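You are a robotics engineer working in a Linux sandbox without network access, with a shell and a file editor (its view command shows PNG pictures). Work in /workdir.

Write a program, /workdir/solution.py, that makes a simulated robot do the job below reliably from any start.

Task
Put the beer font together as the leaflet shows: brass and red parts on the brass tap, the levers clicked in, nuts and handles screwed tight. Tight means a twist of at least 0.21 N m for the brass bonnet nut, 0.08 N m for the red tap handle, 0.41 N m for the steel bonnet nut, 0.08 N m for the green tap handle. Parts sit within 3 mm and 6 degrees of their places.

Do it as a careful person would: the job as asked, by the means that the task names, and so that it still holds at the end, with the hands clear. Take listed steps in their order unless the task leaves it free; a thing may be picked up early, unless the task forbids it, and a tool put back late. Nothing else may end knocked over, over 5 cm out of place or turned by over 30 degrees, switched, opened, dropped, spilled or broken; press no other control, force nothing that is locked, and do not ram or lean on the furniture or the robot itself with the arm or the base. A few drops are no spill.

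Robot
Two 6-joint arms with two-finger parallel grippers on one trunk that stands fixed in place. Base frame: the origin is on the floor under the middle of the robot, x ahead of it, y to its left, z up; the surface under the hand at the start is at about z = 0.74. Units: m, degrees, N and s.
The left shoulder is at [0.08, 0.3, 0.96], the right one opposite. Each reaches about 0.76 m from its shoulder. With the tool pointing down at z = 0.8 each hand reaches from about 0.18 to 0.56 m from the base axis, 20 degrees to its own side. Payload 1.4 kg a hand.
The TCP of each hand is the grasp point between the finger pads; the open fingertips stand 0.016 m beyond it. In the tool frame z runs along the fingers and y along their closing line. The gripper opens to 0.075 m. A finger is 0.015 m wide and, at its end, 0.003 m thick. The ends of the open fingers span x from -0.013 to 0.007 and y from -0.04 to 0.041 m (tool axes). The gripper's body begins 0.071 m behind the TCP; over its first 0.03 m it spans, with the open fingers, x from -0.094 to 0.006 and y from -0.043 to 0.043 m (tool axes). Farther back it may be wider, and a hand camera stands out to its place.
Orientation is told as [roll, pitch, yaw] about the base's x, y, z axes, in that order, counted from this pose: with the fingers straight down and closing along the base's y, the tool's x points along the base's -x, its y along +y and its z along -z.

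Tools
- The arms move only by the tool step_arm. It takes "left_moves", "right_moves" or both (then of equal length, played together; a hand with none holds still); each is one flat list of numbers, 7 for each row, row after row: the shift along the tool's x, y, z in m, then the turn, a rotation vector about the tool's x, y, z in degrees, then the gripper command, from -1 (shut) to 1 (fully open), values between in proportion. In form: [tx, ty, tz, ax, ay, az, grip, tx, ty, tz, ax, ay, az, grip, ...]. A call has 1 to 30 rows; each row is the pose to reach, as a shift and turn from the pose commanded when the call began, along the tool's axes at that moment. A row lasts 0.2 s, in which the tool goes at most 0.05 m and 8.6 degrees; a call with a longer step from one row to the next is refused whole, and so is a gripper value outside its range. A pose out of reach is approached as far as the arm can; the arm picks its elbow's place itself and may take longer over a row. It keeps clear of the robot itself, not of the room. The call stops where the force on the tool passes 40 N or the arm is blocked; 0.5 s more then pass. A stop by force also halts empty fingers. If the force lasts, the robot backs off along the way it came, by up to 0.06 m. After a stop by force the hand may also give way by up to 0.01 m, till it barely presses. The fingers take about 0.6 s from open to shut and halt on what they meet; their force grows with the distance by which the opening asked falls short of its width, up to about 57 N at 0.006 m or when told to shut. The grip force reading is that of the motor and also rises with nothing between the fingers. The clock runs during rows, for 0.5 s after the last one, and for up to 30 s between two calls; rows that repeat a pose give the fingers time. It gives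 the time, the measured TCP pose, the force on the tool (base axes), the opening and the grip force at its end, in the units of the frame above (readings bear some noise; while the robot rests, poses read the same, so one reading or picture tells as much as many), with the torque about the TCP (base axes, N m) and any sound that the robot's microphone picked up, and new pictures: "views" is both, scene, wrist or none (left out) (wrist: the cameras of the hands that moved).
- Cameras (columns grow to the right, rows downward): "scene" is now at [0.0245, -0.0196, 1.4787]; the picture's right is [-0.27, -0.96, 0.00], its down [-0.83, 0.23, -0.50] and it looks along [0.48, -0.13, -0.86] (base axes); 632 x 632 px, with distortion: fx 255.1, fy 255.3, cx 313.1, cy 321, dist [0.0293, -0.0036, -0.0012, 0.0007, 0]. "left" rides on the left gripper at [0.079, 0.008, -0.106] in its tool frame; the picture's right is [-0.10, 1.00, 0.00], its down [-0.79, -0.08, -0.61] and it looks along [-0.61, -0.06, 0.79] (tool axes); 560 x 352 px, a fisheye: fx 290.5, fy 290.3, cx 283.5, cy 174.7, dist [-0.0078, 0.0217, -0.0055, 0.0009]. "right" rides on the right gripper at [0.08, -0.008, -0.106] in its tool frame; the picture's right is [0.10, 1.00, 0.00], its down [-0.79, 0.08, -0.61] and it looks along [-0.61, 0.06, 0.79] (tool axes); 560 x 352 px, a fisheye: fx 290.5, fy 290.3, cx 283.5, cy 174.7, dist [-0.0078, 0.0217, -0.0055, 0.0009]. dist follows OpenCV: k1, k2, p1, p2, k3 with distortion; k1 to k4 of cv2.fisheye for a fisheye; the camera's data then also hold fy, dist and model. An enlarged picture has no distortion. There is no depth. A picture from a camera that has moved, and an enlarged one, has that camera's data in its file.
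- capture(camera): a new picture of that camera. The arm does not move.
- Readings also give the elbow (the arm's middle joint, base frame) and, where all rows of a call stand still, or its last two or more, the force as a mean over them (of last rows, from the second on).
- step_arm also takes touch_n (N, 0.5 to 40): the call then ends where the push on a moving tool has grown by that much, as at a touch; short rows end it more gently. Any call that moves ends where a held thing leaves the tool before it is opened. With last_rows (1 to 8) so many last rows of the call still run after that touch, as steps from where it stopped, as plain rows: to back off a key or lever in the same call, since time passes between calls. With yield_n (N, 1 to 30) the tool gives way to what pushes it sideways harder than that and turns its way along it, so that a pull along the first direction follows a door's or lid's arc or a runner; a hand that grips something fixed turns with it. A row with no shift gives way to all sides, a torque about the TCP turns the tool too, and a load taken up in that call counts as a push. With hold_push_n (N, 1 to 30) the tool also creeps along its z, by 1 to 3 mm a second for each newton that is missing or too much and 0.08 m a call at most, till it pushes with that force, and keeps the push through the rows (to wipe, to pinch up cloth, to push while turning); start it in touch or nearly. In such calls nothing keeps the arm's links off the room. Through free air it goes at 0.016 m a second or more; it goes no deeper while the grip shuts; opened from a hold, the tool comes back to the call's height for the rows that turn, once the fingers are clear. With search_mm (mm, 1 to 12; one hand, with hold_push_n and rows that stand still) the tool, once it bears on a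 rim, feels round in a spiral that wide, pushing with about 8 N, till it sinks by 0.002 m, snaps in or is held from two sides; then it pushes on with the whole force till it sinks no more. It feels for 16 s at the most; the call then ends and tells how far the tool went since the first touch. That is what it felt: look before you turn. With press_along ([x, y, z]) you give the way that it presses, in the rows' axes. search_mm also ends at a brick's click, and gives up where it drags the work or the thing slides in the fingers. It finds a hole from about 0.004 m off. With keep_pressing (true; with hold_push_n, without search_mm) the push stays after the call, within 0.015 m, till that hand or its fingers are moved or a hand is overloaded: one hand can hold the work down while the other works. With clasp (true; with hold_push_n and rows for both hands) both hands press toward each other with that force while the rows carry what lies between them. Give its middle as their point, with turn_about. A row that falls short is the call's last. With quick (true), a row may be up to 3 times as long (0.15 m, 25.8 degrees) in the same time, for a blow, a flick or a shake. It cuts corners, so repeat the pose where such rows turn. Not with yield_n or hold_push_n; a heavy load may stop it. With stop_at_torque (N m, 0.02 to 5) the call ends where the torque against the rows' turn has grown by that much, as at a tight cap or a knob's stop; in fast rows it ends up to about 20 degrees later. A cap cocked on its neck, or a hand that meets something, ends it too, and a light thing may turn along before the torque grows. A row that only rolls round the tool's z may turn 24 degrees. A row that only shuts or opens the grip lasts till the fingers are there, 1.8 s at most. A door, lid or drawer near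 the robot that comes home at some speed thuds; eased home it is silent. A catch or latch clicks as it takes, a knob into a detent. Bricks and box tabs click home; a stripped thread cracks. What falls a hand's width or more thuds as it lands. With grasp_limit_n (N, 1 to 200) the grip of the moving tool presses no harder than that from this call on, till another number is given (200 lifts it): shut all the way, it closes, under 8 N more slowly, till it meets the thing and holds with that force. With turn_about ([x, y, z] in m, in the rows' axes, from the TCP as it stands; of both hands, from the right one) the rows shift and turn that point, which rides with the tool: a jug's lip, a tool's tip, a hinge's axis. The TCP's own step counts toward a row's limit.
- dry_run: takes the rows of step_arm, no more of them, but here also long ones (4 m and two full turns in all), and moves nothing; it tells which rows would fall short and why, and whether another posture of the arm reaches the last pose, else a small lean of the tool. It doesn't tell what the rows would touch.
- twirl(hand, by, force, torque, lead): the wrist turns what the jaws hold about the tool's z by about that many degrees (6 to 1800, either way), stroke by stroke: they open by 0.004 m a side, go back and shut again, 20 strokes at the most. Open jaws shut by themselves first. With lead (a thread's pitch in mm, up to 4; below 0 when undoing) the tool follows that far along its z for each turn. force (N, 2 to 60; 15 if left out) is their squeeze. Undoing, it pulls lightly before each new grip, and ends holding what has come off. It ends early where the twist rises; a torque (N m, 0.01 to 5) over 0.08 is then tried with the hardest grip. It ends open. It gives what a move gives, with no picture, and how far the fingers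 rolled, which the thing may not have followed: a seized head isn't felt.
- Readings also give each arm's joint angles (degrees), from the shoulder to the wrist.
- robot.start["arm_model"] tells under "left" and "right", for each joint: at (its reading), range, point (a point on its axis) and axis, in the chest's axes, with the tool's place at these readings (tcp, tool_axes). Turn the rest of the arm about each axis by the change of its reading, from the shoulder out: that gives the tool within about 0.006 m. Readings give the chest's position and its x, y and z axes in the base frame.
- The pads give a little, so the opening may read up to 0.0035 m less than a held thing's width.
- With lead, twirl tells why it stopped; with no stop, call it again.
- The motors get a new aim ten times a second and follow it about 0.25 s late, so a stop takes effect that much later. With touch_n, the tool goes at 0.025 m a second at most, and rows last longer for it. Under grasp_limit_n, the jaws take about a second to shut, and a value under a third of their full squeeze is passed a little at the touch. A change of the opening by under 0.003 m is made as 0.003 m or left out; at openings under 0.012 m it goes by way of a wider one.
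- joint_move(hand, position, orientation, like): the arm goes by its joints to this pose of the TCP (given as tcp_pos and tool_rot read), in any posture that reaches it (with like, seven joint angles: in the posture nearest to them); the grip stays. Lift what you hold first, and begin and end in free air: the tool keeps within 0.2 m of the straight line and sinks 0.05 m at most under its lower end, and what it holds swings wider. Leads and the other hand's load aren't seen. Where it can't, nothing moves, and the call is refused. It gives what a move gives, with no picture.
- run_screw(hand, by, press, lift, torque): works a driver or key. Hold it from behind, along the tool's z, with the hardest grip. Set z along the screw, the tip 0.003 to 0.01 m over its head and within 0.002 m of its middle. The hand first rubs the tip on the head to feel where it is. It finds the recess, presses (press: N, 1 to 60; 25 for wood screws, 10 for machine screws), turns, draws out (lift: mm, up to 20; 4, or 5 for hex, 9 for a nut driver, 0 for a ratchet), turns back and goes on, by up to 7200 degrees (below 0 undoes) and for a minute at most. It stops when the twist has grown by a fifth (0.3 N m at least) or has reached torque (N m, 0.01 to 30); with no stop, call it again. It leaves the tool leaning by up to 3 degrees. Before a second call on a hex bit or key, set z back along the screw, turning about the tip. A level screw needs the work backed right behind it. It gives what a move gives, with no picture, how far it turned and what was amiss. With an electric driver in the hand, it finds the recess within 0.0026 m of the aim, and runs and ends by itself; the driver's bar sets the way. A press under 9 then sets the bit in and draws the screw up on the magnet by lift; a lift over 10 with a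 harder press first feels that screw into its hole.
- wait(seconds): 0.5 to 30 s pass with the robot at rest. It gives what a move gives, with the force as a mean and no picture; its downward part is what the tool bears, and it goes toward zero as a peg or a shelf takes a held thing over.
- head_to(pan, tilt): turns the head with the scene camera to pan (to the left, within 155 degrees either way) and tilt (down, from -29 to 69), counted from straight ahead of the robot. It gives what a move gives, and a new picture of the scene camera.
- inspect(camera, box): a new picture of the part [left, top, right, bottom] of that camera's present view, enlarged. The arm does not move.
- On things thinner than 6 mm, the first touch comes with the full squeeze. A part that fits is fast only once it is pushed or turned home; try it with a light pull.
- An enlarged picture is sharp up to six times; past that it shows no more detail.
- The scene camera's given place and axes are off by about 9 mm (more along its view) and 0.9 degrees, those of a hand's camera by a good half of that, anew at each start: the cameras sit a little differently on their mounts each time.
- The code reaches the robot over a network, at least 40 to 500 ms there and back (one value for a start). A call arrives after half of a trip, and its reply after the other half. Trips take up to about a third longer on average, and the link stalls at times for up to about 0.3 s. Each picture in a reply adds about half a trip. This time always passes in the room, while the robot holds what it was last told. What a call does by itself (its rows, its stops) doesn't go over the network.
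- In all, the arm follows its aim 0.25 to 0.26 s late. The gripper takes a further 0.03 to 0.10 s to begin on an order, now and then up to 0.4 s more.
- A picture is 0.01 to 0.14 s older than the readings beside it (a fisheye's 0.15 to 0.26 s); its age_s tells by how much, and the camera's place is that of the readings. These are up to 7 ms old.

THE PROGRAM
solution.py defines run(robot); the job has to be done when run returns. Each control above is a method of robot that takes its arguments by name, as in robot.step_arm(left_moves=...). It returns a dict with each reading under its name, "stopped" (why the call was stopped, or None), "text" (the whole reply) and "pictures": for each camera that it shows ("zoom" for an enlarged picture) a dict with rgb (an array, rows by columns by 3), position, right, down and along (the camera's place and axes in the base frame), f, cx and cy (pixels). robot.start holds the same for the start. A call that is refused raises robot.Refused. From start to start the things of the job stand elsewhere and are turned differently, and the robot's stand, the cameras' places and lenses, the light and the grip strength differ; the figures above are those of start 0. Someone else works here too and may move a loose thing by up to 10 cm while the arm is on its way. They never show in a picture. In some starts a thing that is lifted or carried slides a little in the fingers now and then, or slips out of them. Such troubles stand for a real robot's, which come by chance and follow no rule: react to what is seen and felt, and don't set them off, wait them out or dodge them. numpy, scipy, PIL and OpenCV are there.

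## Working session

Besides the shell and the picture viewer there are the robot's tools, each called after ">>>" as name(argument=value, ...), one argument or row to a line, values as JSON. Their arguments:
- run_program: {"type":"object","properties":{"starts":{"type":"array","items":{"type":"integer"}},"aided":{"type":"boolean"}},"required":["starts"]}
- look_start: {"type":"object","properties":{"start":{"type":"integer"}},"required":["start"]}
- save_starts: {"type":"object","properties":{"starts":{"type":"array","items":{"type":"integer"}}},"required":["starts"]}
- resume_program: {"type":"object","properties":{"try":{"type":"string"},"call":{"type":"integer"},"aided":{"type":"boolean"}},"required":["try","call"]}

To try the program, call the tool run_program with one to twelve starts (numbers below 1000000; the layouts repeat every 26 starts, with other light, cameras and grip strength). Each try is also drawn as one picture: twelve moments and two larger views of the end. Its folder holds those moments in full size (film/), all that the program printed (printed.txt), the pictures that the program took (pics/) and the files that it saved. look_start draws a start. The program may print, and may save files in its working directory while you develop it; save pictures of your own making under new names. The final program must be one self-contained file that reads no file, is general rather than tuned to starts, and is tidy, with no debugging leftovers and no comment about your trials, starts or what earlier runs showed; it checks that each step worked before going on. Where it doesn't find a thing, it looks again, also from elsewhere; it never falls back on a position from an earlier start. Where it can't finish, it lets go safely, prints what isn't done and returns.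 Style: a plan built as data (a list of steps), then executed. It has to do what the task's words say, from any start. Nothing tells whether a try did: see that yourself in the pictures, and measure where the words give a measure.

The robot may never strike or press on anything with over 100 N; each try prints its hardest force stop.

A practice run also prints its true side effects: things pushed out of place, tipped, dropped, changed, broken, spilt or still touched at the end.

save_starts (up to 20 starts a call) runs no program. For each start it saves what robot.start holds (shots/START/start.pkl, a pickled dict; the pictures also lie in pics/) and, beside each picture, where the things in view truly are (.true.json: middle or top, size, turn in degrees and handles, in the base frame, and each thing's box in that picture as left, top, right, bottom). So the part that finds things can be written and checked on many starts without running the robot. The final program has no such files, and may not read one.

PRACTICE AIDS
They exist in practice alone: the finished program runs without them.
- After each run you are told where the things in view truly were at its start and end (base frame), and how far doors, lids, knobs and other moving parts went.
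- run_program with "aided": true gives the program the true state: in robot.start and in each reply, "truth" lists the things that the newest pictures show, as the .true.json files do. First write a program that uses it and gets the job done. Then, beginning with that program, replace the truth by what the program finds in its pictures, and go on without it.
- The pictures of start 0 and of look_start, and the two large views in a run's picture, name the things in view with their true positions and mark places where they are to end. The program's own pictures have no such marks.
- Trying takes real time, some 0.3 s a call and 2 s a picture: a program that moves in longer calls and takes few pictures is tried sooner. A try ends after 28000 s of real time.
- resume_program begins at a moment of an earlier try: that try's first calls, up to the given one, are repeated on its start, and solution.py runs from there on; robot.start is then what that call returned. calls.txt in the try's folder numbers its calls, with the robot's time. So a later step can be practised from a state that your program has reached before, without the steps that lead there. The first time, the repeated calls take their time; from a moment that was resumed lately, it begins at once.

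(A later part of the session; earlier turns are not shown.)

View /workdir/pics/a.png

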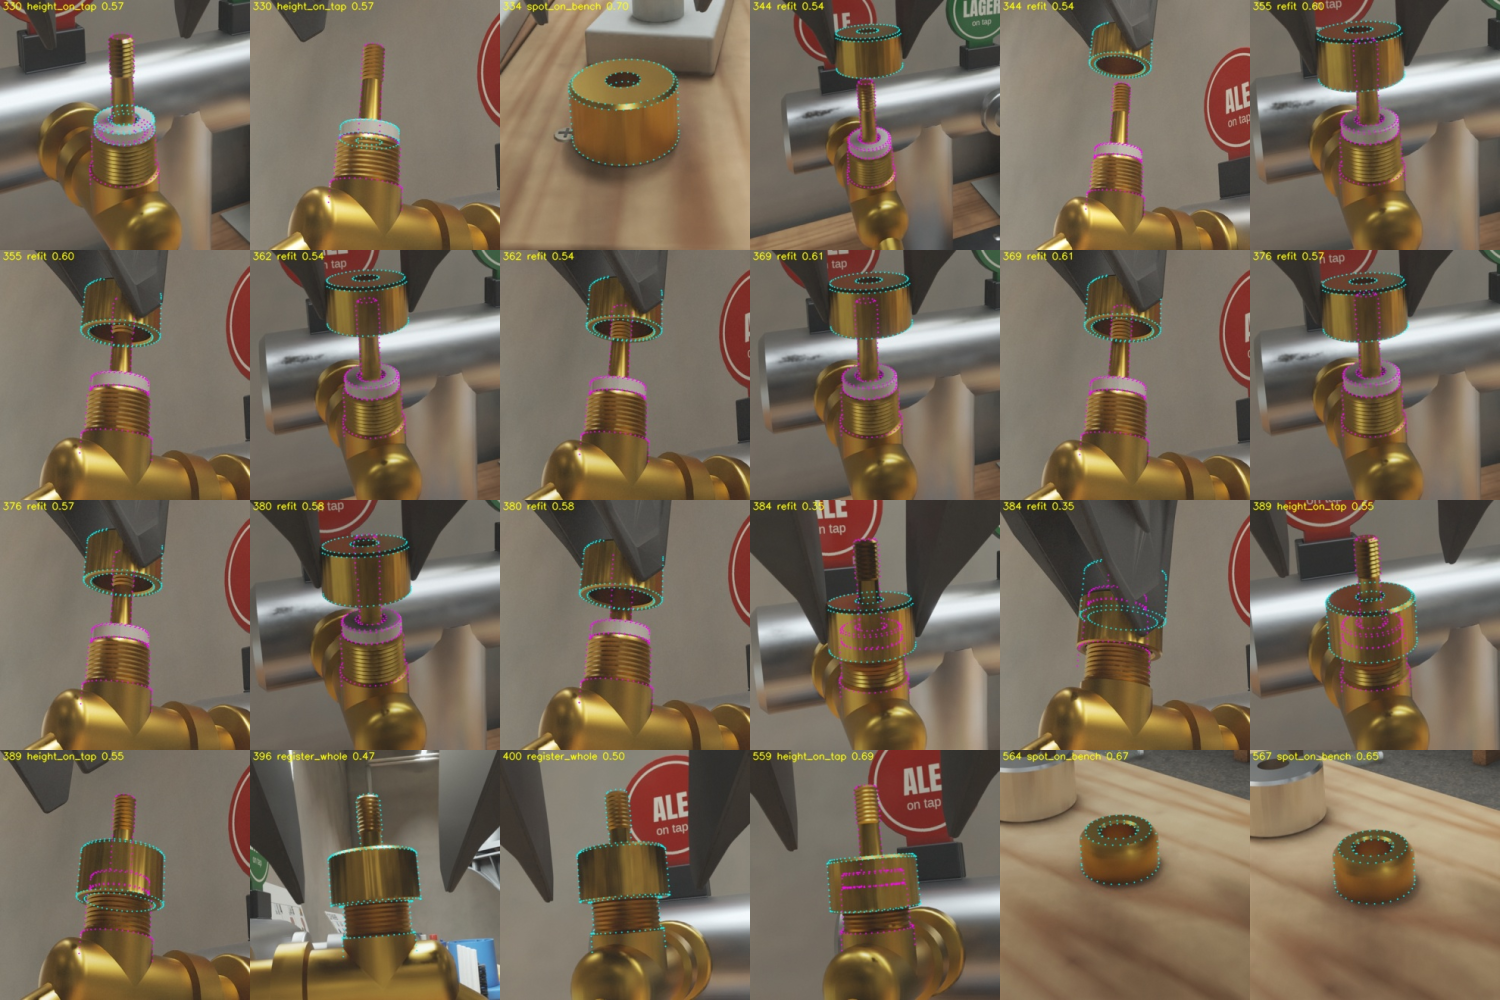

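```bash
cd /workdir && ls && wc -l src/*.py dev.py && cat src/a_core.py src/b_calib.py
```

```text
cal0.pkl
cal0.py
cal008.pkl
cal1.py
cal1_1.pkl
cal1_2.pkl
cal1_3.pkl
cal1_4.pkl
cal1_5.pkl
cal1_6.pkl
cal2.py
cals
dev.py
dev_old.py
devlib.py
e1.py
e10.py
e11.py
e12.py
e13.py
e14.py
e2.py
e3.py
e4.py
e5.py
e6.py
e7.py
e8.py
e9.py
ed.py
geo.py
go.sh
kin.py
mk.sh
nt.sh
o1.txt
o2.txt
off.py
off2.py
ortho.py
pics
runs
sh.py
sheet.py
shots
solution.py
src
src_bak4
start0
t1.py
t10.py
t11.py
t12.py
t13.py
t14.py
t15.py
t16.py
t17.py
t18.py
t19.py
t2.py
t20.py
t21.py
t22.py
t23.py
t24.py
t3.py
t30.py
t31.py
t32.py
t33.py
t34.py
t35.py
t36.py
t37.py
t38.py
t39.py
t4.py
t40.py
t5.py
t6.py
t7.py
t8.py
t9.py
truecam.py
tune.py
   258 src/a_core.py
   129 src/b_calib.py
   324 src/c_motion.py
   263 src/d_vision.py
    50 src/e_models.py
   246 src/f_scene.py
   262 src/g_plan.py
   513 src/h_job.py
   111 dev.py
  2156 total
"""Assemble a two-tap beer font with two arms.

The robot maps the bench with its head camera, calibrates both arms against that map, and then works
through PLAN. Lengths are in metres and angles in radians unless a name says otherwise. A pose is a
4 x 4 matrix in the base frame.
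"""
import contextlib
import itertools
from dataclasses import dataclass

import cv2
import numpy as np
from scipy import ndimage
from scipy.optimize import least_squares
from scipy.spatial import ConvexHull
from scipy.spatial.distance import cdist
from scipy.spatial.transform import Rotation

MM = 0.001
DEG = np.pi / 180
TABLE = 0.74
UP = np.array([0.0, 0.0, 1.0])
TOOL_DOWN = np.diag([-1.0, 1.0, -1.0])
FULL_GAP = 0.075


class Trouble(Exception):
    """A step did not work out."""


# ---------------------------------------------------------------------------------------------- geometry

def unit(v):
    v = np.asarray(v, float)
    return v / np.maximum(np.linalg.norm(v, axis=-1, keepdims=True), 1e-12)


def wrap(angle):
    return (angle + np.pi) % (2 * np.pi) - np.pi


def rotation(vector):
    return Rotation.from_rotvec(np.array(vector, float)).as_matrix()


def rotation_vector(matrix):
    return Rotation.from_matrix(matrix).as_rotvec()


def about(axis, angle):
    """Rotation matrices about the coordinate axis 0, 1 or 2, for any array of angles."""
    angle = np.asarray(angle, float)
    i, j = (axis + 1) % 3, (axis + 2) % 3
    out = np.zeros(angle.shape + (3, 3))
    out[..., axis, axis] = 1
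    out[..., i, i] = out[..., j, j] = np.cos(angle)
    out[..., j, i] = np.sin(angle)
    out[..., i, j] = -np.sin(angle)
    return out


def pose(position=(0, 0, 0), axes=np.eye(3)):
    position, axes = np.asarray(position, float), np.asarray(axes, float)
    out = np.zeros(np.broadcast_shapes(position.shape[:-1], axes.shape[:-2]) + (4, 4))
    out[..., :3, :3], out[..., :3, 3], out[..., 3, 3] = axes, position, 1
    return out


def small_pose(six):
    return pose(six[:3], rotation(six[3:]))


def inverse(frame):
    back = np.swapaxes(frame[..., :3, :3], -1, -2)
    return pose(-np.einsum('...ij,...j->...i', back, frame[..., :3, 3]), back)


def apply(frame, points):
    """Points (n x 3, or one) carried by one pose or by each of many."""
    points = np.asarray(points, float)
    if points.ndim == 1:
        return frame[..., :3, :3] @ points + frame[..., :3, 3]
    return points @ np.swapaxes(frame[..., :3, :3], -1, -2) + frame[..., None, :3, 3]


def shifted(frame, shift):
    return pose(frame[..., :3, 3] + shift, frame[..., :3, :3])


def turned(frame, centre, matrix):
    return pose(centre + np.einsum('...ij,...j->...i', matrix, frame[..., :3, 3] - centre), matrix @ frame[..., :3, :3])


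def along(position, axis):
    """A pose whose z axis is the given one."""
    axis = unit(axis)
    side = unit(np.cross(UP if abs(axis[2]) < 0.7 else [1, 0, 0], axis))
    return pose(position, np.array([np.cross(side, axis), side, axis]).T)


def tool_axes(heading, lean):
    """The fingers lean from straight down toward the heading; they close along a level line."""
    return about(2, heading) @ about(1, -np.asarray(lean)) @ TOOL_DOWN


def line(start, end, step=0.02, turn=6 * DEG):
    """Evenly spaced poses after start, up to end."""
    shift, spin = end[:3, 3] - start[:3, 3], rotation_vector(end[:3, :3] @ start[:3, :3].T)
    count = int(max(1, np.ceil(np.linalg.norm(shift) / step), np.ceil(np.linalg.norm(spin) / turn)))
    share = np.arange(1, count + 1)[:, None] / count
    return pose(start[:3, 3] + share * shift, rotation(share * spin) @ start[:3, :3])


class Arm:
    """Closed-form kinematics: a turning base, three parallel pitch joints and a two-joint wrist."""
    JOINTS = [0, 1, 3, 4, 5, 6]
    HOME = np.radians([0, 0, 90, 90, 90, 0])

    def __init__(self, start, side):
        model = start['arm_model'][side]
        at = np.radians(model['at'])[self.JOINTS]
        axes = unit(np.array(model['axis'])[self.JOINTS])
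        points = np.array(model['point'])[self.JOINTS] + np.round(start['chest position'], 3)
        self.limits = np.radians(model['range'])[self.JOINTS]
        frame, home_points, home_axes = np.eye(4), [], []
        for point, axis, change in zip(points, axes, self.HOME - at):
            home_points.append(apply(frame, point))
            home_axes.append(frame[:3, :3] @ axis)
            frame = frame @ turned(np.eye(4), point, rotation(axis * change))
        base, shoulder, elbow, knuckle, side_joint, roll_joint = home_points
        wrist = np.array([roll_joint[0], base[1], side_joint[2]])
        flat = np.array([1, 0, 1])
        self.signs = np.sign([home_axes[0][2], home_axes[4][0], home_axes[5][2]])
        self.base = base
        self.links = [(b - a) * flat for a, b in zip((base, shoulder, elbow, knuckle), (shoulder, elbow, knuckle, wrist))]
        self.reach = TOOL_DOWN.T @ ((apply(frame, np.array(model['tcp']) + np.round(start['chest position'], 3)) - wrist) * flat)

    def chain(self, q):
        """The poses of the four links, at shoulder, elbow, knuckle and wrist, and the pose of the tool."""
        d = np.asarray(q) - self.HOME
        yaw = about(2, self.signs[0] * d[..., 0])
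        pitch, place, links = 0 * d[..., 0], self.base, []
        for k, link in enumerate(self.links):
            pitch = pitch + (d[..., k] if k else 0)
            axes = yaw @ about(1, pitch)
            place = place + axes @ link
            links.append(pose(place, axes))
        axes = axes @ about(0, self.signs[1] * d[..., 4]) @ about(2, self.signs[2] * d[..., 5]) @ TOOL_DOWN
        return links, pose(place + axes @ self.reach, axes)

    def forward(self, q):
        return self.chain(q)[1]

    def levers(self, q):
        """The lever of the hand's weight about each joint."""
        links, tool = self.chain(q)
        weight = apply(tool, np.array([-0.03, 0, -0.13]))
        axes = [link[..., :3, 1] for link in links[:3]] + [self.signs[1] * links[3][..., :3, 0]]
        levers = [(np.cross(UP, weight - link[..., :3, 3]) * axis).sum(-1) for link, axis in zip(links, axes)]
        return np.stack([0 * levers[0], *levers, 0 * levers[0]], -1)

    def jacobian(self, q):
        """How the tool shifts and turns with each joint, for each of some postures."""
        here, there = self.forward(q)[:, None], self.forward(q[:, None] + 1e-5 * np.eye(6))
        spin = (there @ inverse(here))[..., [2, 0, 1], [1, 2, 0]]
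        return np.swapaxes(np.concatenate([(there - here)[..., :3, 3], spin], -1), 1, 2) / 1e-5

    def solve(self, tool):
        """Joint angles for tool poses; NaN where the arm is too short."""
        wrist = apply(tool, -self.reach) - self.base
        yaw = np.arctan2(wrist[..., 1], wrist[..., 0])
        m = about(2, -yaw) @ tool[..., :3, :3] @ TOOL_DOWN
        pitch = np.arctan2(m[..., 0, 2], m[..., 2, 2])
        side = np.arcsin(np.clip(-m[..., 1, 2], -1, 1))
        roll = np.arctan2(m[..., 1, 0], m[..., 1, 1])
        first, upper, fore, last = (link[2] + 1j * link[0] for link in self.links)
        span = wrist[..., 2] + 1j * np.hypot(wrist[..., 0], wrist[..., 1]) - first - last * np.exp(1j * pitch)
        cosine = (abs(span) ** 2 - abs(upper) ** 2 - abs(fore) ** 2) / (2 * abs(upper) * abs(fore))
        elbow = np.arccos(np.where(abs(cosine) <= 1, cosine, np.nan)) - np.angle(fore / upper)
        with np.errstate(invalid='ignore'):
            shoulder = np.angle(span / (upper + fore * np.exp(1j * elbow)))
        return self.HOME + np.stack([self.signs[0] * yaw, shoulder, elbow, pitch - shoulder - elbow,
                                     self.signs[1] * side, self.signs[2] * roll], -1)

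    def slack(self, q):
        """The least angle left to a joint's limit or to a stretched elbow; negative where out of reach."""
        low = self.limits[:, 0].copy()
        low[2] = 22 * DEG
        return np.nan_to_num(np.minimum(q - low, self.limits[:, 1] - q).min(-1), nan=-1)


class View:
    """A picture with its lens and its camera's pose (x right, y down, z along the view)."""

    def __init__(self, picture):
        self.rgb = np.ascontiguousarray(picture['rgb'])
        self.told = pose(picture['position'], Rotation.from_matrix(
            np.array([picture['right'], picture['down'], picture['along']]).T).as_matrix())
        self.frame = self.told
        self.focal = np.array([picture['f'], picture.get('fy', picture['f'])], float)
        self.centre = np.array([picture['cx'], picture['cy']], float)
        self.model = picture.get('model')
        self.dist = np.array(picture.get('dist', ()), float)
        self.fields, self.screens = {}, []

    @property
    def position(self):
        return self.frame[:3, 3]

    @property
    def size(self):
        return np.array(self.rgb.shape[1::-1])

    def shift(self, shift):
        """Move the camera, and with it the things that block its view."""
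        self.frame = shifted(self.frame, shift)
        self.screens = [np.c_[faces[:, :3], faces[:, 3] - faces[:, :3] @ shift] for faces in self.screens]

    def project(self, points, frame=None):
        frame = self.frame if frame is None else frame
        local = (points - frame[:3, 3]) @ frame[:3, :3]
        flat = local[..., :2] / np.maximum(local[..., 2:], 1e-4)
        r2 = (flat ** 2).sum(-1, keepdims=True)
        if self.model == 'fisheye':
            angle = np.arctan(np.sqrt(r2 + 1e-12))
            flat = flat * angle * np.polyval(np.r_[self.dist[::-1], 1], angle ** 2) / np.sqrt(r2 + 1e-12)
        elif self.model:
            k1, k2, p1, p2, k3 = self.dist
            x, y, r2 = flat[..., :1], flat[..., 1:], np.minimum(r2, 4)
            flat = flat * np.polyval([k3, k2, k1, 1], r2) + np.concatenate(
                [2 * p1 * x * y + p2 * (r2 + 2 * x * x), 2 * p2 * x * y + p1 * (r2 + 2 * y * y)], -1)
        return flat * self.focal + self.centre

    def rays(self, pixels):
        pixels = np.asarray(pixels, float)
        flat = (pixels - self.centre) / self.focal
        if self.model:
            undistort = cv2.fisheye.undistortPoints if self.model == 'fisheye' else cv2.undistortPoints
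            flat = undistort(flat.reshape(-1, 1, 2), np.eye(3), self.dist).reshape(pixels.shape)
        return unit(np.concatenate([flat, np.ones_like(flat[..., :1])], -1) @ self.frame[:3, :3].T)

    def on_level(self, pixels, height):
        return at_height(self.position, self.rays(pixels), height)

    def inside(self, pixels, margin=0):
        return ((pixels >= margin) & (pixels <= self.size - 1 - margin)).all(-1)


def at_height(origin, rays, height):
    return origin + rays * (height - origin[2]) / rays[..., 2:]


def sample(image, pixels):
    """Bilinear samples of an image at an array of pixel places."""
    flat = np.clip(pixels, -1e4, 1e4).reshape(-1, 2).astype(np.float32)
    padded = np.resize(flat, (-(-len(flat) // 1024), 1024, 2))
    out = cv2.remap(image, padded, None, cv2.INTER_LINEAR, borderMode=cv2.BORDER_REPLICATE)
    return out.reshape((-1,) + image.shape[2:])[:len(flat)].reshape(pixels.shape[:-1] + image.shape[2:])


# ---------------------------------------------------------------------------------------------- calibration

CAMERA_SLACK = np.array([3 * MM, 3 * MM, 5 * MM, 0.3 * DEG, 0.3 * DEG, 0.3 * DEG])
HEAD_SLACK = 1.8 * CAMERA_SLACK
JOINT_SLACK = 3 * DEG
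FLEX = np.array([0, 0.005, 0.02, 0.13, 0.12, 0])
FLEX_SLACK = np.array([1e-6, 0.01, 0.025, 0.05, 0.05, 1e-6])
GEAR_PLAY = np.radians([0.1, 0.08, 0.06, 0.1, 0.25, 0.15])


class BenchMap(View):
    """The head camera's pictures laid flat on the bench, as if taken straight down: x grows upward, y to the left."""

    def __init__(self, views, middle, half, step):
        self.head, self.step, self.high = views[0].frame, step, np.add(middle[:2], half)
        rows, columns = 4 * (np.array(half) / step / 2).astype(int)
        self.points = self.place(np.stack(np.meshgrid(np.arange(columns), np.arange(rows)), -1))
        total, weight = np.zeros((rows, columns, 3), np.float32), np.zeros((rows, columns, 1), np.float32)
        for view in views:
            pixels = cv2.resize(view.project(cv2.resize(self.points, None, fx=0.25, fy=0.25)).astype(np.float32), (columns, rows))
            share = np.clip(np.minimum(pixels, view.size - 1 - pixels).min(-1, keepdims=True), 0, 20) * (view.focal[0] / 1000) ** 4
            total += cv2.remap(cv2.GaussianBlur(view.rgb, (0, 0), 0.5 * step * view.focal[0]), pixels, None, cv2.INTER_LINEAR) * share
            weight += share
        self.seen = cv2.erode(np.float32(weight > 0), np.ones((9, 9), np.uint8))
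        eye = self.head[:3, 3]
        cy, cx = (self.high - eye[:2]) / step
        super().__init__(dict(rgb=total / np.maximum(weight, 1e-9), position=eye, right=(0, -1, 0), down=(-1, 0, 0), along=(0, 0, -1),
                              f=(eye[2] - TABLE) / step, cx=cx, cy=cy))

    def place(self, pixels):
        flat = self.high - self.step * np.asarray(pixels)[..., ::-1]
        return np.concatenate([flat, np.full_like(flat[..., :1], TABLE)], -1)


def grain(rgb):
    grey = np.log(rgb.astype(np.float32).mean(-1) + 10)
    return cv2.GaussianBlur(grey, (0, 0), 1.0) - cv2.GaussianBlur(grey, (0, 0), 6)


def looks_like_wood(rgb):
    red, green, blue = np.moveaxis(rgb.astype(np.float32) + 1, -1, 0)
    return (red > 45) & (red > 1.25 * blue) & (green > 0.45 * red) & (green < red)


def match_grain(bench, view, radius, frame):
    """Pixels of a hand camera's picture and the places on the bench map that show the same wood."""
    offset = bench.points - frame[:3, 3]
    near = (offset @ frame[:3, 2] > 0.03) & (np.linalg.norm(offset, axis=-1) < 0.5)
    pixels = np.full(near.shape + (2,), -10, np.float32)
    pixels[near] = view.project(bench.points[near], frame)
    flat = cv2.remap(view.rgb, pixels, None, cv2.INTER_LINEAR)
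    half, pitch = (24, 16) if radius > 10 else (16, 14)
    clean = cv2.blur(looks_like_wood(flat).astype(np.float32), (2 * half + 9, 2 * half + 9)) > 0.96
    mine, theirs = grain(flat), cv2.copyMakeBorder(grain(bench.rgb), *[radius] * 4, cv2.BORDER_CONSTANT)
    seen, places = [], []
    for row, column in half + pitch * np.argwhere(clean[half:-half:pitch, half:-half:pitch]):
        score = cv2.matchTemplate(theirs[row - half:row + half + 2 * radius + 1, column - half:column + half + 2 * radius + 1],
                                  mine[row - half:row + half + 1, column - half:column + half + 1], cv2.TM_CCOEFF_NORMED)
        _, best, _, (i, j) = cv2.minMaxLoc(score)
        if best > 0.55 and 0 < i < 2 * radius and 0 < j < 2 * radius:
            seen.append(pixels[row, column])
            places.append([column - radius + i + summit(score[j, i - 1:i + 2]), row - radius + j + summit(score[j - 1:j + 2, i])])
    return np.reshape(seen, (-1, 2)), bench.place(np.reshape(places, (-1, 2)))


def summit(three):
    """Where the parabola through three evenly spaced values peaks, counted from the middle one."""
    before, middle, after = np.moveaxis(three, -1, 0)
    return np.clip(0.5 * (before - after) / np.minimum(before + after - 2 * middle, -1e-9), -0.5, 0.5)


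def sight_bench(bench, view):
    """Matches between a hand camera's picture and the bench map that agree on one camera pose, or None."""
    change, slack = np.zeros(6), np.array([0.02] * 3 + [0.08] * 3)
    for radius, scales in ((36, (12, 4)), (9, (1.5,)), (4, (0.7,))):
        seen, places = match_grain(bench, view, radius, view.frame @ small_pose(change))
        if len(seen) < 15:
            return None
        for scale in scales:
            fit = least_squares(lambda x: np.r_[(view.project(places, view.frame @ small_pose(x)) - seen).ravel(), x / slack],
                                change, loss='cauchy', f_scale=scale, x_scale=slack)
            change = fit.x
    good = np.flatnonzero(np.linalg.norm(fit.fun[:-6].reshape(-1, 2), axis=1) < 1.0)
    if len(good) < max(30, 0.5 * len(seen)):
        return None
    good = good[np.linspace(0, len(good) - 1, min(len(good), 70)).astype(int)]
    return seen[good], unit(places[good] - bench.position) @ bench.head[:3, :3]


class Calibration:
    """What is wrong in the readings: the joints' zeros, their give under the hand's weight, and the seats of the cameras."""

    def __init__(self, arms):
        self.arms = arms
        self.head, self.flex = np.zeros(6), FLEX
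        self.zeros = {side: np.zeros(6) for side in arms}
        self.seats = {side: np.zeros(6) for side in arms}
        self.sights, self.tips = [], {}

    def error(self, side, q):
        """By how much the joints stand off their readings."""
        return self.zeros[side] + self.flex * self.arms[side].levers(q)

    def correction(self, side, q):
        """The pose that takes what rides on the hand from where it is read to where it is."""
        arm = self.arms[side]
        return arm.forward(q + self.error(side, q)) @ inverse(arm.forward(q))

    def fit(self, head_told):
        """Adjust all to the sights of the bench and to where each camera sees the tool's point; returns the root mean square miss in pixels."""
        sides = list(self.arms)
        slack = np.concatenate([HEAD_SLACK, FLEX_SLACK] + [np.r_[[JOINT_SLACK] * 6, CAMERA_SLACK]] * 2 + [GEAR_PLAY] * len(self.sights))
        fixed = [(self.arms[side].levers(q), inverse(self.arms[side].forward(q)) @ view.told) for side, q, view, _, _ in self.sights]

        def misses(x):
            self.head, flex, *rest = (x * slack).reshape(-1, 6)
            self.flex, self.zeros, self.seats = FLEX + flex, dict(zip(sides, rest[0:4:2])), dict(zip(sides, rest[1:4:2]))
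            head, seats, out = head_told @ small_pose(self.head), {side: small_pose(self.seats[side]) for side in sides}, []
            for (side, q, view, seen, rays), (levers, mount), play in zip(self.sights, fixed, rest[4:]):
                frame = self.arms[side].forward(q + self.zeros[side] + self.flex * levers + play) @ mount @ seats[side]
                out.append((view.project(at_height(head[:3, 3], rays @ head[:3, :3].T, TABLE), frame) - seen).ravel() / 0.6)
            out += [apply(mount @ seats[side], seen) / (0.1 * MM) for side, (mount, seen) in self.tips.items()]
            return np.concatenate(out + [x])

        start = np.concatenate([self.head, self.flex - FLEX] + [np.r_[self.zeros[s], self.seats[s]] for s in sides] + [np.zeros(6 * len(self.sights))])
        left = misses(least_squares(misses, start / slack, loss='soft_l1', f_scale=2, ftol=1e-4).x)
        return 0.6 * np.sqrt(np.mean(left[:-len(slack)] ** 2))
```

```bash
cd /workdir && cat src/c_motion.py
```

```text
# ---------------------------------------------------------------------------------------------- motion

STIFFNESS = np.array([200, 300, 350, 14, 14, 20])
FAR = 0.03


@dataclass
class Solid:
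    """A box, or a drum about its z axis, swollen by a radius; with two zero sides it is a rod."""
    frame: np.ndarray
    half: np.ndarray
    radius: float = 0.0
    drum: bool = False

    def __post_init__(self):
        self.extent = abs(self.frame[:3, :3]) @ self.half + self.radius

    def distance(self, points):
        local = abs((points - self.frame[:3, 3]) @ self.frame[:3, :3])
        if self.drum:
            local[..., 0], local[..., 1] = np.hypot(local[..., 0], local[..., 1]), 0
        over = local - self.half
        return np.linalg.norm(np.maximum(over, 0), axis=-1) + np.minimum(over.max(-1), 0) - self.radius

    def room(self, points, radii):
        return self.distance(points) - radii


class Top(Solid):
    """A table. Its height is well known and a touch does no harm, so less room to it will do."""

    def room(self, points, radii):
        return 4 * super().room(points, radii) + 8 * MM


def block(frame, low, high, radius=0.0, kind=Solid):
    """A solid between two corners, given in millimetres in a frame."""
    low, high = np.multiply(low, MM), np.multiply(high, MM)
    return kind(frame @ pose((low + high) / 2), np.maximum((high - low) / 2 - radius * MM, 0), radius * MM)


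def rod(frame, start, end, radius):
    start, end = np.multiply(start, MM), np.multiply(end, MM)
    return Solid(frame @ along((start + end) / 2, end - start), np.array([0, 0, np.linalg.norm(end - start) / 2]), radius * MM)


FINGER = ((16, -5, 2), (10, -12, 4), (3, -18, 6), (-5, -25, 8), (-14, -34, 11), (-25, -45, 17), (-38, -62, 25), (-50, -99, 36), (-67, -99, 36))


def finger(gap, way, cuts=FINGER):
    """Points in millimetres on one finger, from cuts across it: z, the x of its slanted edge, and its thickness."""
    return [(x, way * (gap / MM / 2 + y), z, 0) for z, back, thick in cuts for x in np.linspace(7, back, 2 + int(-back / 14)) for y in (0, thick)]


def finger_balls(gap):
    return np.array(finger(gap, 1) + finger(gap, -1)) * MM


# Rows of x, y, z and radius, with a margin, in the axes of the tool and of the arm's links.
HAND_BALLS = MM * np.array([(x, y, -80, 18) for x in (-88, -58, -28, -4) for y in (-34, -12, 12, 34)]
                           + [(-44, 0, z, 38) for z in (-110, -140, -175)] + [(-88, 0, -110, 22)]
                           + [(x, 0, -124, 14) for x in (0, 20, 40, 60)] + [(85, y, -120, 21) for y in (-9, 9)])
LINK_BALLS = {1: MM * np.array([(0, 0, z, 48) for z in range(-240, 1, 48)]),
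              2: MM * np.array([(x, 0, 0, 44) for x in range(-240, 1, 40)]),
              3: MM * np.array([(50, 0, 0, 42), (72, 0, 0, 49), (20, 0, 45, 34)])}


def screen(balls, margin=0.7 * MM):
    """The faces of the convex hull around some balls, as something that blocks a camera's view."""
    points = balls[:, None, :3] + (balls[:, None, 3:] + margin) * unit(list(itertools.product((-1, 1), repeat=3))) * 1.3
    return ConvexHull(points.reshape(-1, 3)).equations


def screened(screens, points, eye):
    blocked = np.zeros(len(points), bool)
    for faces in screens:
        there, here = points @ faces[:, :3].T + faces[:, 3], faces[:, :3] @ eye + faces[:, 3]
        share = there / (there - here + 1e-12)
        entry, leave = np.where(there > here, share, 0).max(1), np.where(there < here, share, 1).min(1)
        blocked |= (np.maximum(entry, 0) < np.minimum(leave, 1)) & (here > 0).any()
    return blocked


def least_distance(frames, balls, solids):
    """How far some balls that ride on a frame stay from all solids, for each of many frames."""
    points = apply(frames, balls[:, :3])
    least = np.full(points.shape[:-2], FAR)
    low, high = (points - balls[:, 3:]).min(-2) - FAR, (points + balls[:, 3:]).max(-2) + FAR
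    for solid in solids:
        near = ((solid.frame[:3, 3] + solid.extent > low) & (solid.frame[:3, 3] - solid.extent < high)).all(-1)
        if near.any():
            least[near] = np.minimum(least[near], solid.room(points[near], balls[:, 3]).min(-1))
    return least


class Link:
    """The robot's controls, with the newest of each reading kept."""

    def __init__(self, robot):
        self.robot = robot
        self.readings, self.sounds = dict(robot.start), []

    def call(self, control, **arguments):
        reply = getattr(self.robot, control)(**arguments)
        self.readings.update(reply)
        if reply.get('heard'):
            self.sounds.append(str(reply['heard']))
        return reply

    def pause(self):
        """Let the arms come to rest, so that the next picture shows them where they are read."""
        self.call('wait', seconds=0.5)


class Hand:
    """One arm with its gripper and camera. Poses given and returned are true ones, not the motors' readings."""

    def __init__(self, link, side, calibration):
        self.link, self.side, self.calibration = link, side, calibration
        self.arm = calibration.arms[side]
        self.grip, self.aim = 1.0, self.read
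        self.lens = View(link.robot.start['pictures'][side])
        self.mount = inverse(self.read) @ self.lens.told
        self.reset_aim()

    def reading(self, name):
        return np.array(self.link.readings[f'{self.side}_{name}'], float)

    @property
    def q(self):
        return np.radians(self.reading('joint angles'))[Arm.JOINTS]

    @property
    def read(self):
        return pose(self.reading('tcp_pos'), Rotation.from_euler('xyz', self.reading('tool_rot'), degrees=True).as_matrix() @ TOOL_DOWN)

    @property
    def tool(self):
        return self.calibration.correction(self.side, self.q) @ self.read

    @property
    def gap(self):
        return float(self.reading('finger_gap'))

    def joints(self, tools):
        """The motors' angles that bring the tool to these poses."""
        q = self.arm.solve(tools)
        return q - self.calibration.error(self.side, q)

    def tools(self, q):
        return self.arm.forward(q + self.calibration.error(self.side, q))

    def slack(self, tools):
        return self.arm.slack(self.joints(tools))

    def clearance(self, tools, gap, solids, load=None):
        """How far fingers, hand, arm and load stay from the solids, and the hand from its own arm, at each pose."""
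        links = self.arm.chain(np.nan_to_num(self.arm.solve(tools)))[0]
        riders = [(tools, finger_balls(gap)), (tools, HAND_BALLS), (links[2], LINK_BALLS[2]), (links[3], LINK_BALLS[3])]
        least = [least_distance(*rider, solids) for rider in riders + ([] if load is None else [(tools, load)])]
        own = rod(np.eye(4), (0, 0, -330), (0, 0, -60), 50).distance(apply(inverse(links[1]) @ tools, HAND_BALLS[:, :3]))
        return np.min(least + [(own - HAND_BALLS[:, 3]).min(-1)], 0)

    def solids(self):
        """This arm as something for the other one to keep clear of."""
        links, tool = self.arm.chain(self.arm.solve(self.tool))
        return [rod(links[1], (0, 0, -330), (0, 0, 0), 60), rod(links[2], (-245, 0, 0), (0, 0, 0), 55),
                rod(links[3], (0, 0, 0), (75, 0, 0), 55), block(tool, (-110, -65, -210), (110, 65, 25))]

    def follow(self, tools, lead=0.0, **options):
        """Aim at the poses in turn, a row each; lead is by how much the joints are aimed beyond them."""
        return self.send(self.joints(np.reshape(tools, (-1, 4, 4))) + lead, **options)

    def give(self, forces):
        """How far the soft joints give way to each of some forces on the tool."""
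        return np.atleast_2d(forces) @ self.arm.jacobian(self.q[None])[0, :3] / STIFFNESS

    def press(self, forces):
        """Push with the forces in turn, a row each, and then ease off."""
        return self.send(self.arm.solve(self.aim) + self.give([*forces, (0, 0, 0)]))

    @property
    def lead(self):
        """By how much the joints are aimed beyond where sag and friction have left them."""
        return self.arm.solve(self.aim) - self.joints(self.tool)

    def send(self, q, **options):
        """Pass through aims that are given as the motors' angles; returns why the arm stopped short, or None."""
        if np.isnan(q).any():
            raise Trouble('a pose is out of reach')
        aims = self.arm.forward(q)
        aims = np.concatenate([line(a, b, 0.045, 8.2 * DEG) for a, b in zip([self.aim, *aims], aims)])
        for first in range(0, len(aims), 30):
            steps = inverse(self.aim) @ aims[first:first + 30]
            rows = np.c_[steps[:, :3, 3], np.degrees(rotation_vector(steps[:, :3, :3])), np.full(len(steps), self.grip)]
            reply = self.link.call('step_arm', **{f'{self.side}_moves': rows.ravel().tolist()}, **options)
            self.aim = aims[first:first + 30][-1]
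            if reply['stopped'] or 'out of reach' in reply['text']:
                self.reset_aim()
                return reply['stopped'] or 'out of reach'
        return None

    def reset_aim(self):
        """Rows count from the last aim, so set that to a known pose: the one that is read now."""
        self.aim = self.read
        with contextlib.suppress(self.link.robot.Refused):
            self.link.call('joint_move', hand=self.side, position=self.reading('tcp_pos').tolist(),
                           orientation=self.reading('tool_rot').tolist(), like=self.reading('joint angles').tolist())

    def move(self, goal, step=0.02):
        """Go straight to a pose, keeping the present lead, which makes up for sag and friction."""
        unhindered(self.follow(line(self.tool, goal, step), self.lead))

    def settle(self, goal, within=1 * MM, tries=3):
        for _ in range(tries):
            miss = inverse(self.tool) @ goal
            if np.linalg.norm(miss[:3, 3]) < within and np.linalg.norm(rotation_vector(miss[:3, :3])) < 1 * DEG:
                break
            self.move(goal)

    def hold_still(self, rows=1, **options):
        return self.link.call('step_arm', **{f'{self.side}_moves': [0, 0, 0, 0, 0, 0, self.grip] * rows}, **options)

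    def open(self, gap):
        self.grip = float(np.clip(2 * gap / FULL_GAP - 1, -1, 1))
        self.hold_still(2)

    def squeeze(self, force):
        self.grip = -1.0
        self.hold_still(3, grasp_limit_n=force)

    def route(self, goal, gap, solids, load=None, margin=0.015):
        """Poses along a free way to the goal, found by joining random waypoints to both ends; or None."""
        ends = np.array([self.q, self.joints(goal)])
        room = self.clearance(self.tools(ends), gap, solids, load) - 2 * MM

        def between(a, b):
            return np.linspace(a, b, 2 + int(abs(b - a).sum() / (3 * DEG)))

        def free(a, b):
            q = between(a, b)
            needed = np.minimum(margin, (room + 0.02 * abs(q[:, None] - ends).sum(-1)).min(1))
            return all((self.clearance(self.tools(q[::k]), gap, solids, load) >= needed[::k]).all() for k in (6, 1))

        random, trees = np.random.default_rng(0), [[[ends[0]]], [[ends[1]]]]
        for attempt in range(400):
            spread = min(attempt, 60) * 0.5 * DEG
            via = ends[0] + random.random() * (ends[1] - ends[0]) + spread * (random.normal(size=6) - [0, 0.8, 0.4, 0, 0, 0])
            if attempt and self.arm.slack(via) < 3 * DEG:
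                continue
            nearest = [min(tree, key=lambda way: abs(way[-1] - via).sum()) for tree in trees]
            joined = [free(way[-1], via) for way in nearest]
            if all(joined):
                way = nearest[0] + [via] + nearest[1][::-1]
                return thin_out(self.tool, self.tools(np.concatenate([between(a, b) for a, b in zip(way, way[1:])])))
            for tree, way, ok in zip(trees, nearest, joined):
                if ok:
                    tree.append(way + [via])
        return None

    def look(self, point=None, half=0.05):
        """A picture from the hand's camera: all of its view, or what lies within half of a point."""
        if point is None:
            view = View(self.link.call('capture', camera=self.side)['pictures'][self.side])
        else:
            box = zoom_box(self.lens, self.camera(self.tool), point, half)
            view = View(self.link.call('inspect', camera=self.side, box=box)['pictures']['zoom'])
        view.frame, view.screens = self.camera(self.tool), self.screens(self.tool)[:5]
        return view

    def screens(self, tool):
        """Fingers, palm, wrist and arm as things that block a camera's view."""
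        pieces = [finger(self.gap, way, cuts) for way in (1, -1) for cuts in (FINGER[:6], FINGER[5:])]
        pieces += [[(x, y, z, 0) for x in (-99, 7) for y in (-46, 46) for z in (-67, -92)], [(-44, 0, z, 32) for z in (-110, -190)]]
        pieces = [np.c_[apply(tool, piece[:, :3]), piece[:, 3]] for piece in (np.array(piece) * MM for piece in pieces)]
        joints = np.array([[*link[:3, 3], 0.045] for link in self.arm.chain(self.arm.solve(tool))[0]])
        return [screen(piece) for piece in pieces + [joints[k:k + 2] for k in range(3)]]

    def camera(self, tools):
        return tools @ self.mount @ small_pose(self.calibration.seats[self.side])


class Head:
    """The scene camera, turned to the bench once and left there."""

    def __init__(self, link, calibration):
        self.link, self.calibration = link, calibration
        self.lens = View(link.call('head_to', pan=0, tilt=60)['pictures']['scene'])

    @property
    def frame(self):
        return self.lens.told @ small_pose(self.calibration.head)

    def look(self, point=None, half=None):
        if point is None:
            view = View(self.link.call('capture', camera='scene')['pictures']['scene'])
        else:
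            view = View(self.link.call('inspect', camera='scene', box=zoom_box(self.lens, self.frame, point, half))['pictures']['zoom'])
        view.frame = self.frame
        return view


def unhindered(stop):
    if stop:
        raise Trouble(f'the arm did not get there: {stop}')


def thin_out(start, tools, step=0.04, turn=8 * DEG):
    """As few of the closely spaced poses as a row's limits allow."""
    kept = [start]
    for tool, following in zip(tools, tools[1:]):
        change = inverse(kept[-1]) @ following
        if np.linalg.norm(change[:3, 3]) > step or np.linalg.norm(rotation_vector(change[:3, :3])) > turn:
            kept.append(tool)
    return np.array(kept[1:] + [tools[-1]])


def zoom_box(lens, frame, point, half):
    middle = lens.project(np.asarray(point, float), frame)
    reach = min(lens.focal[0] * half / np.linalg.norm(point - frame[:3, 3]), lens.size.min() / 2 - 1)
    middle = np.clip(middle, reach, lens.size - 1 - reach)
    return [int(round(v)) for v in (*(middle - reach), *(middle + reach))]
```

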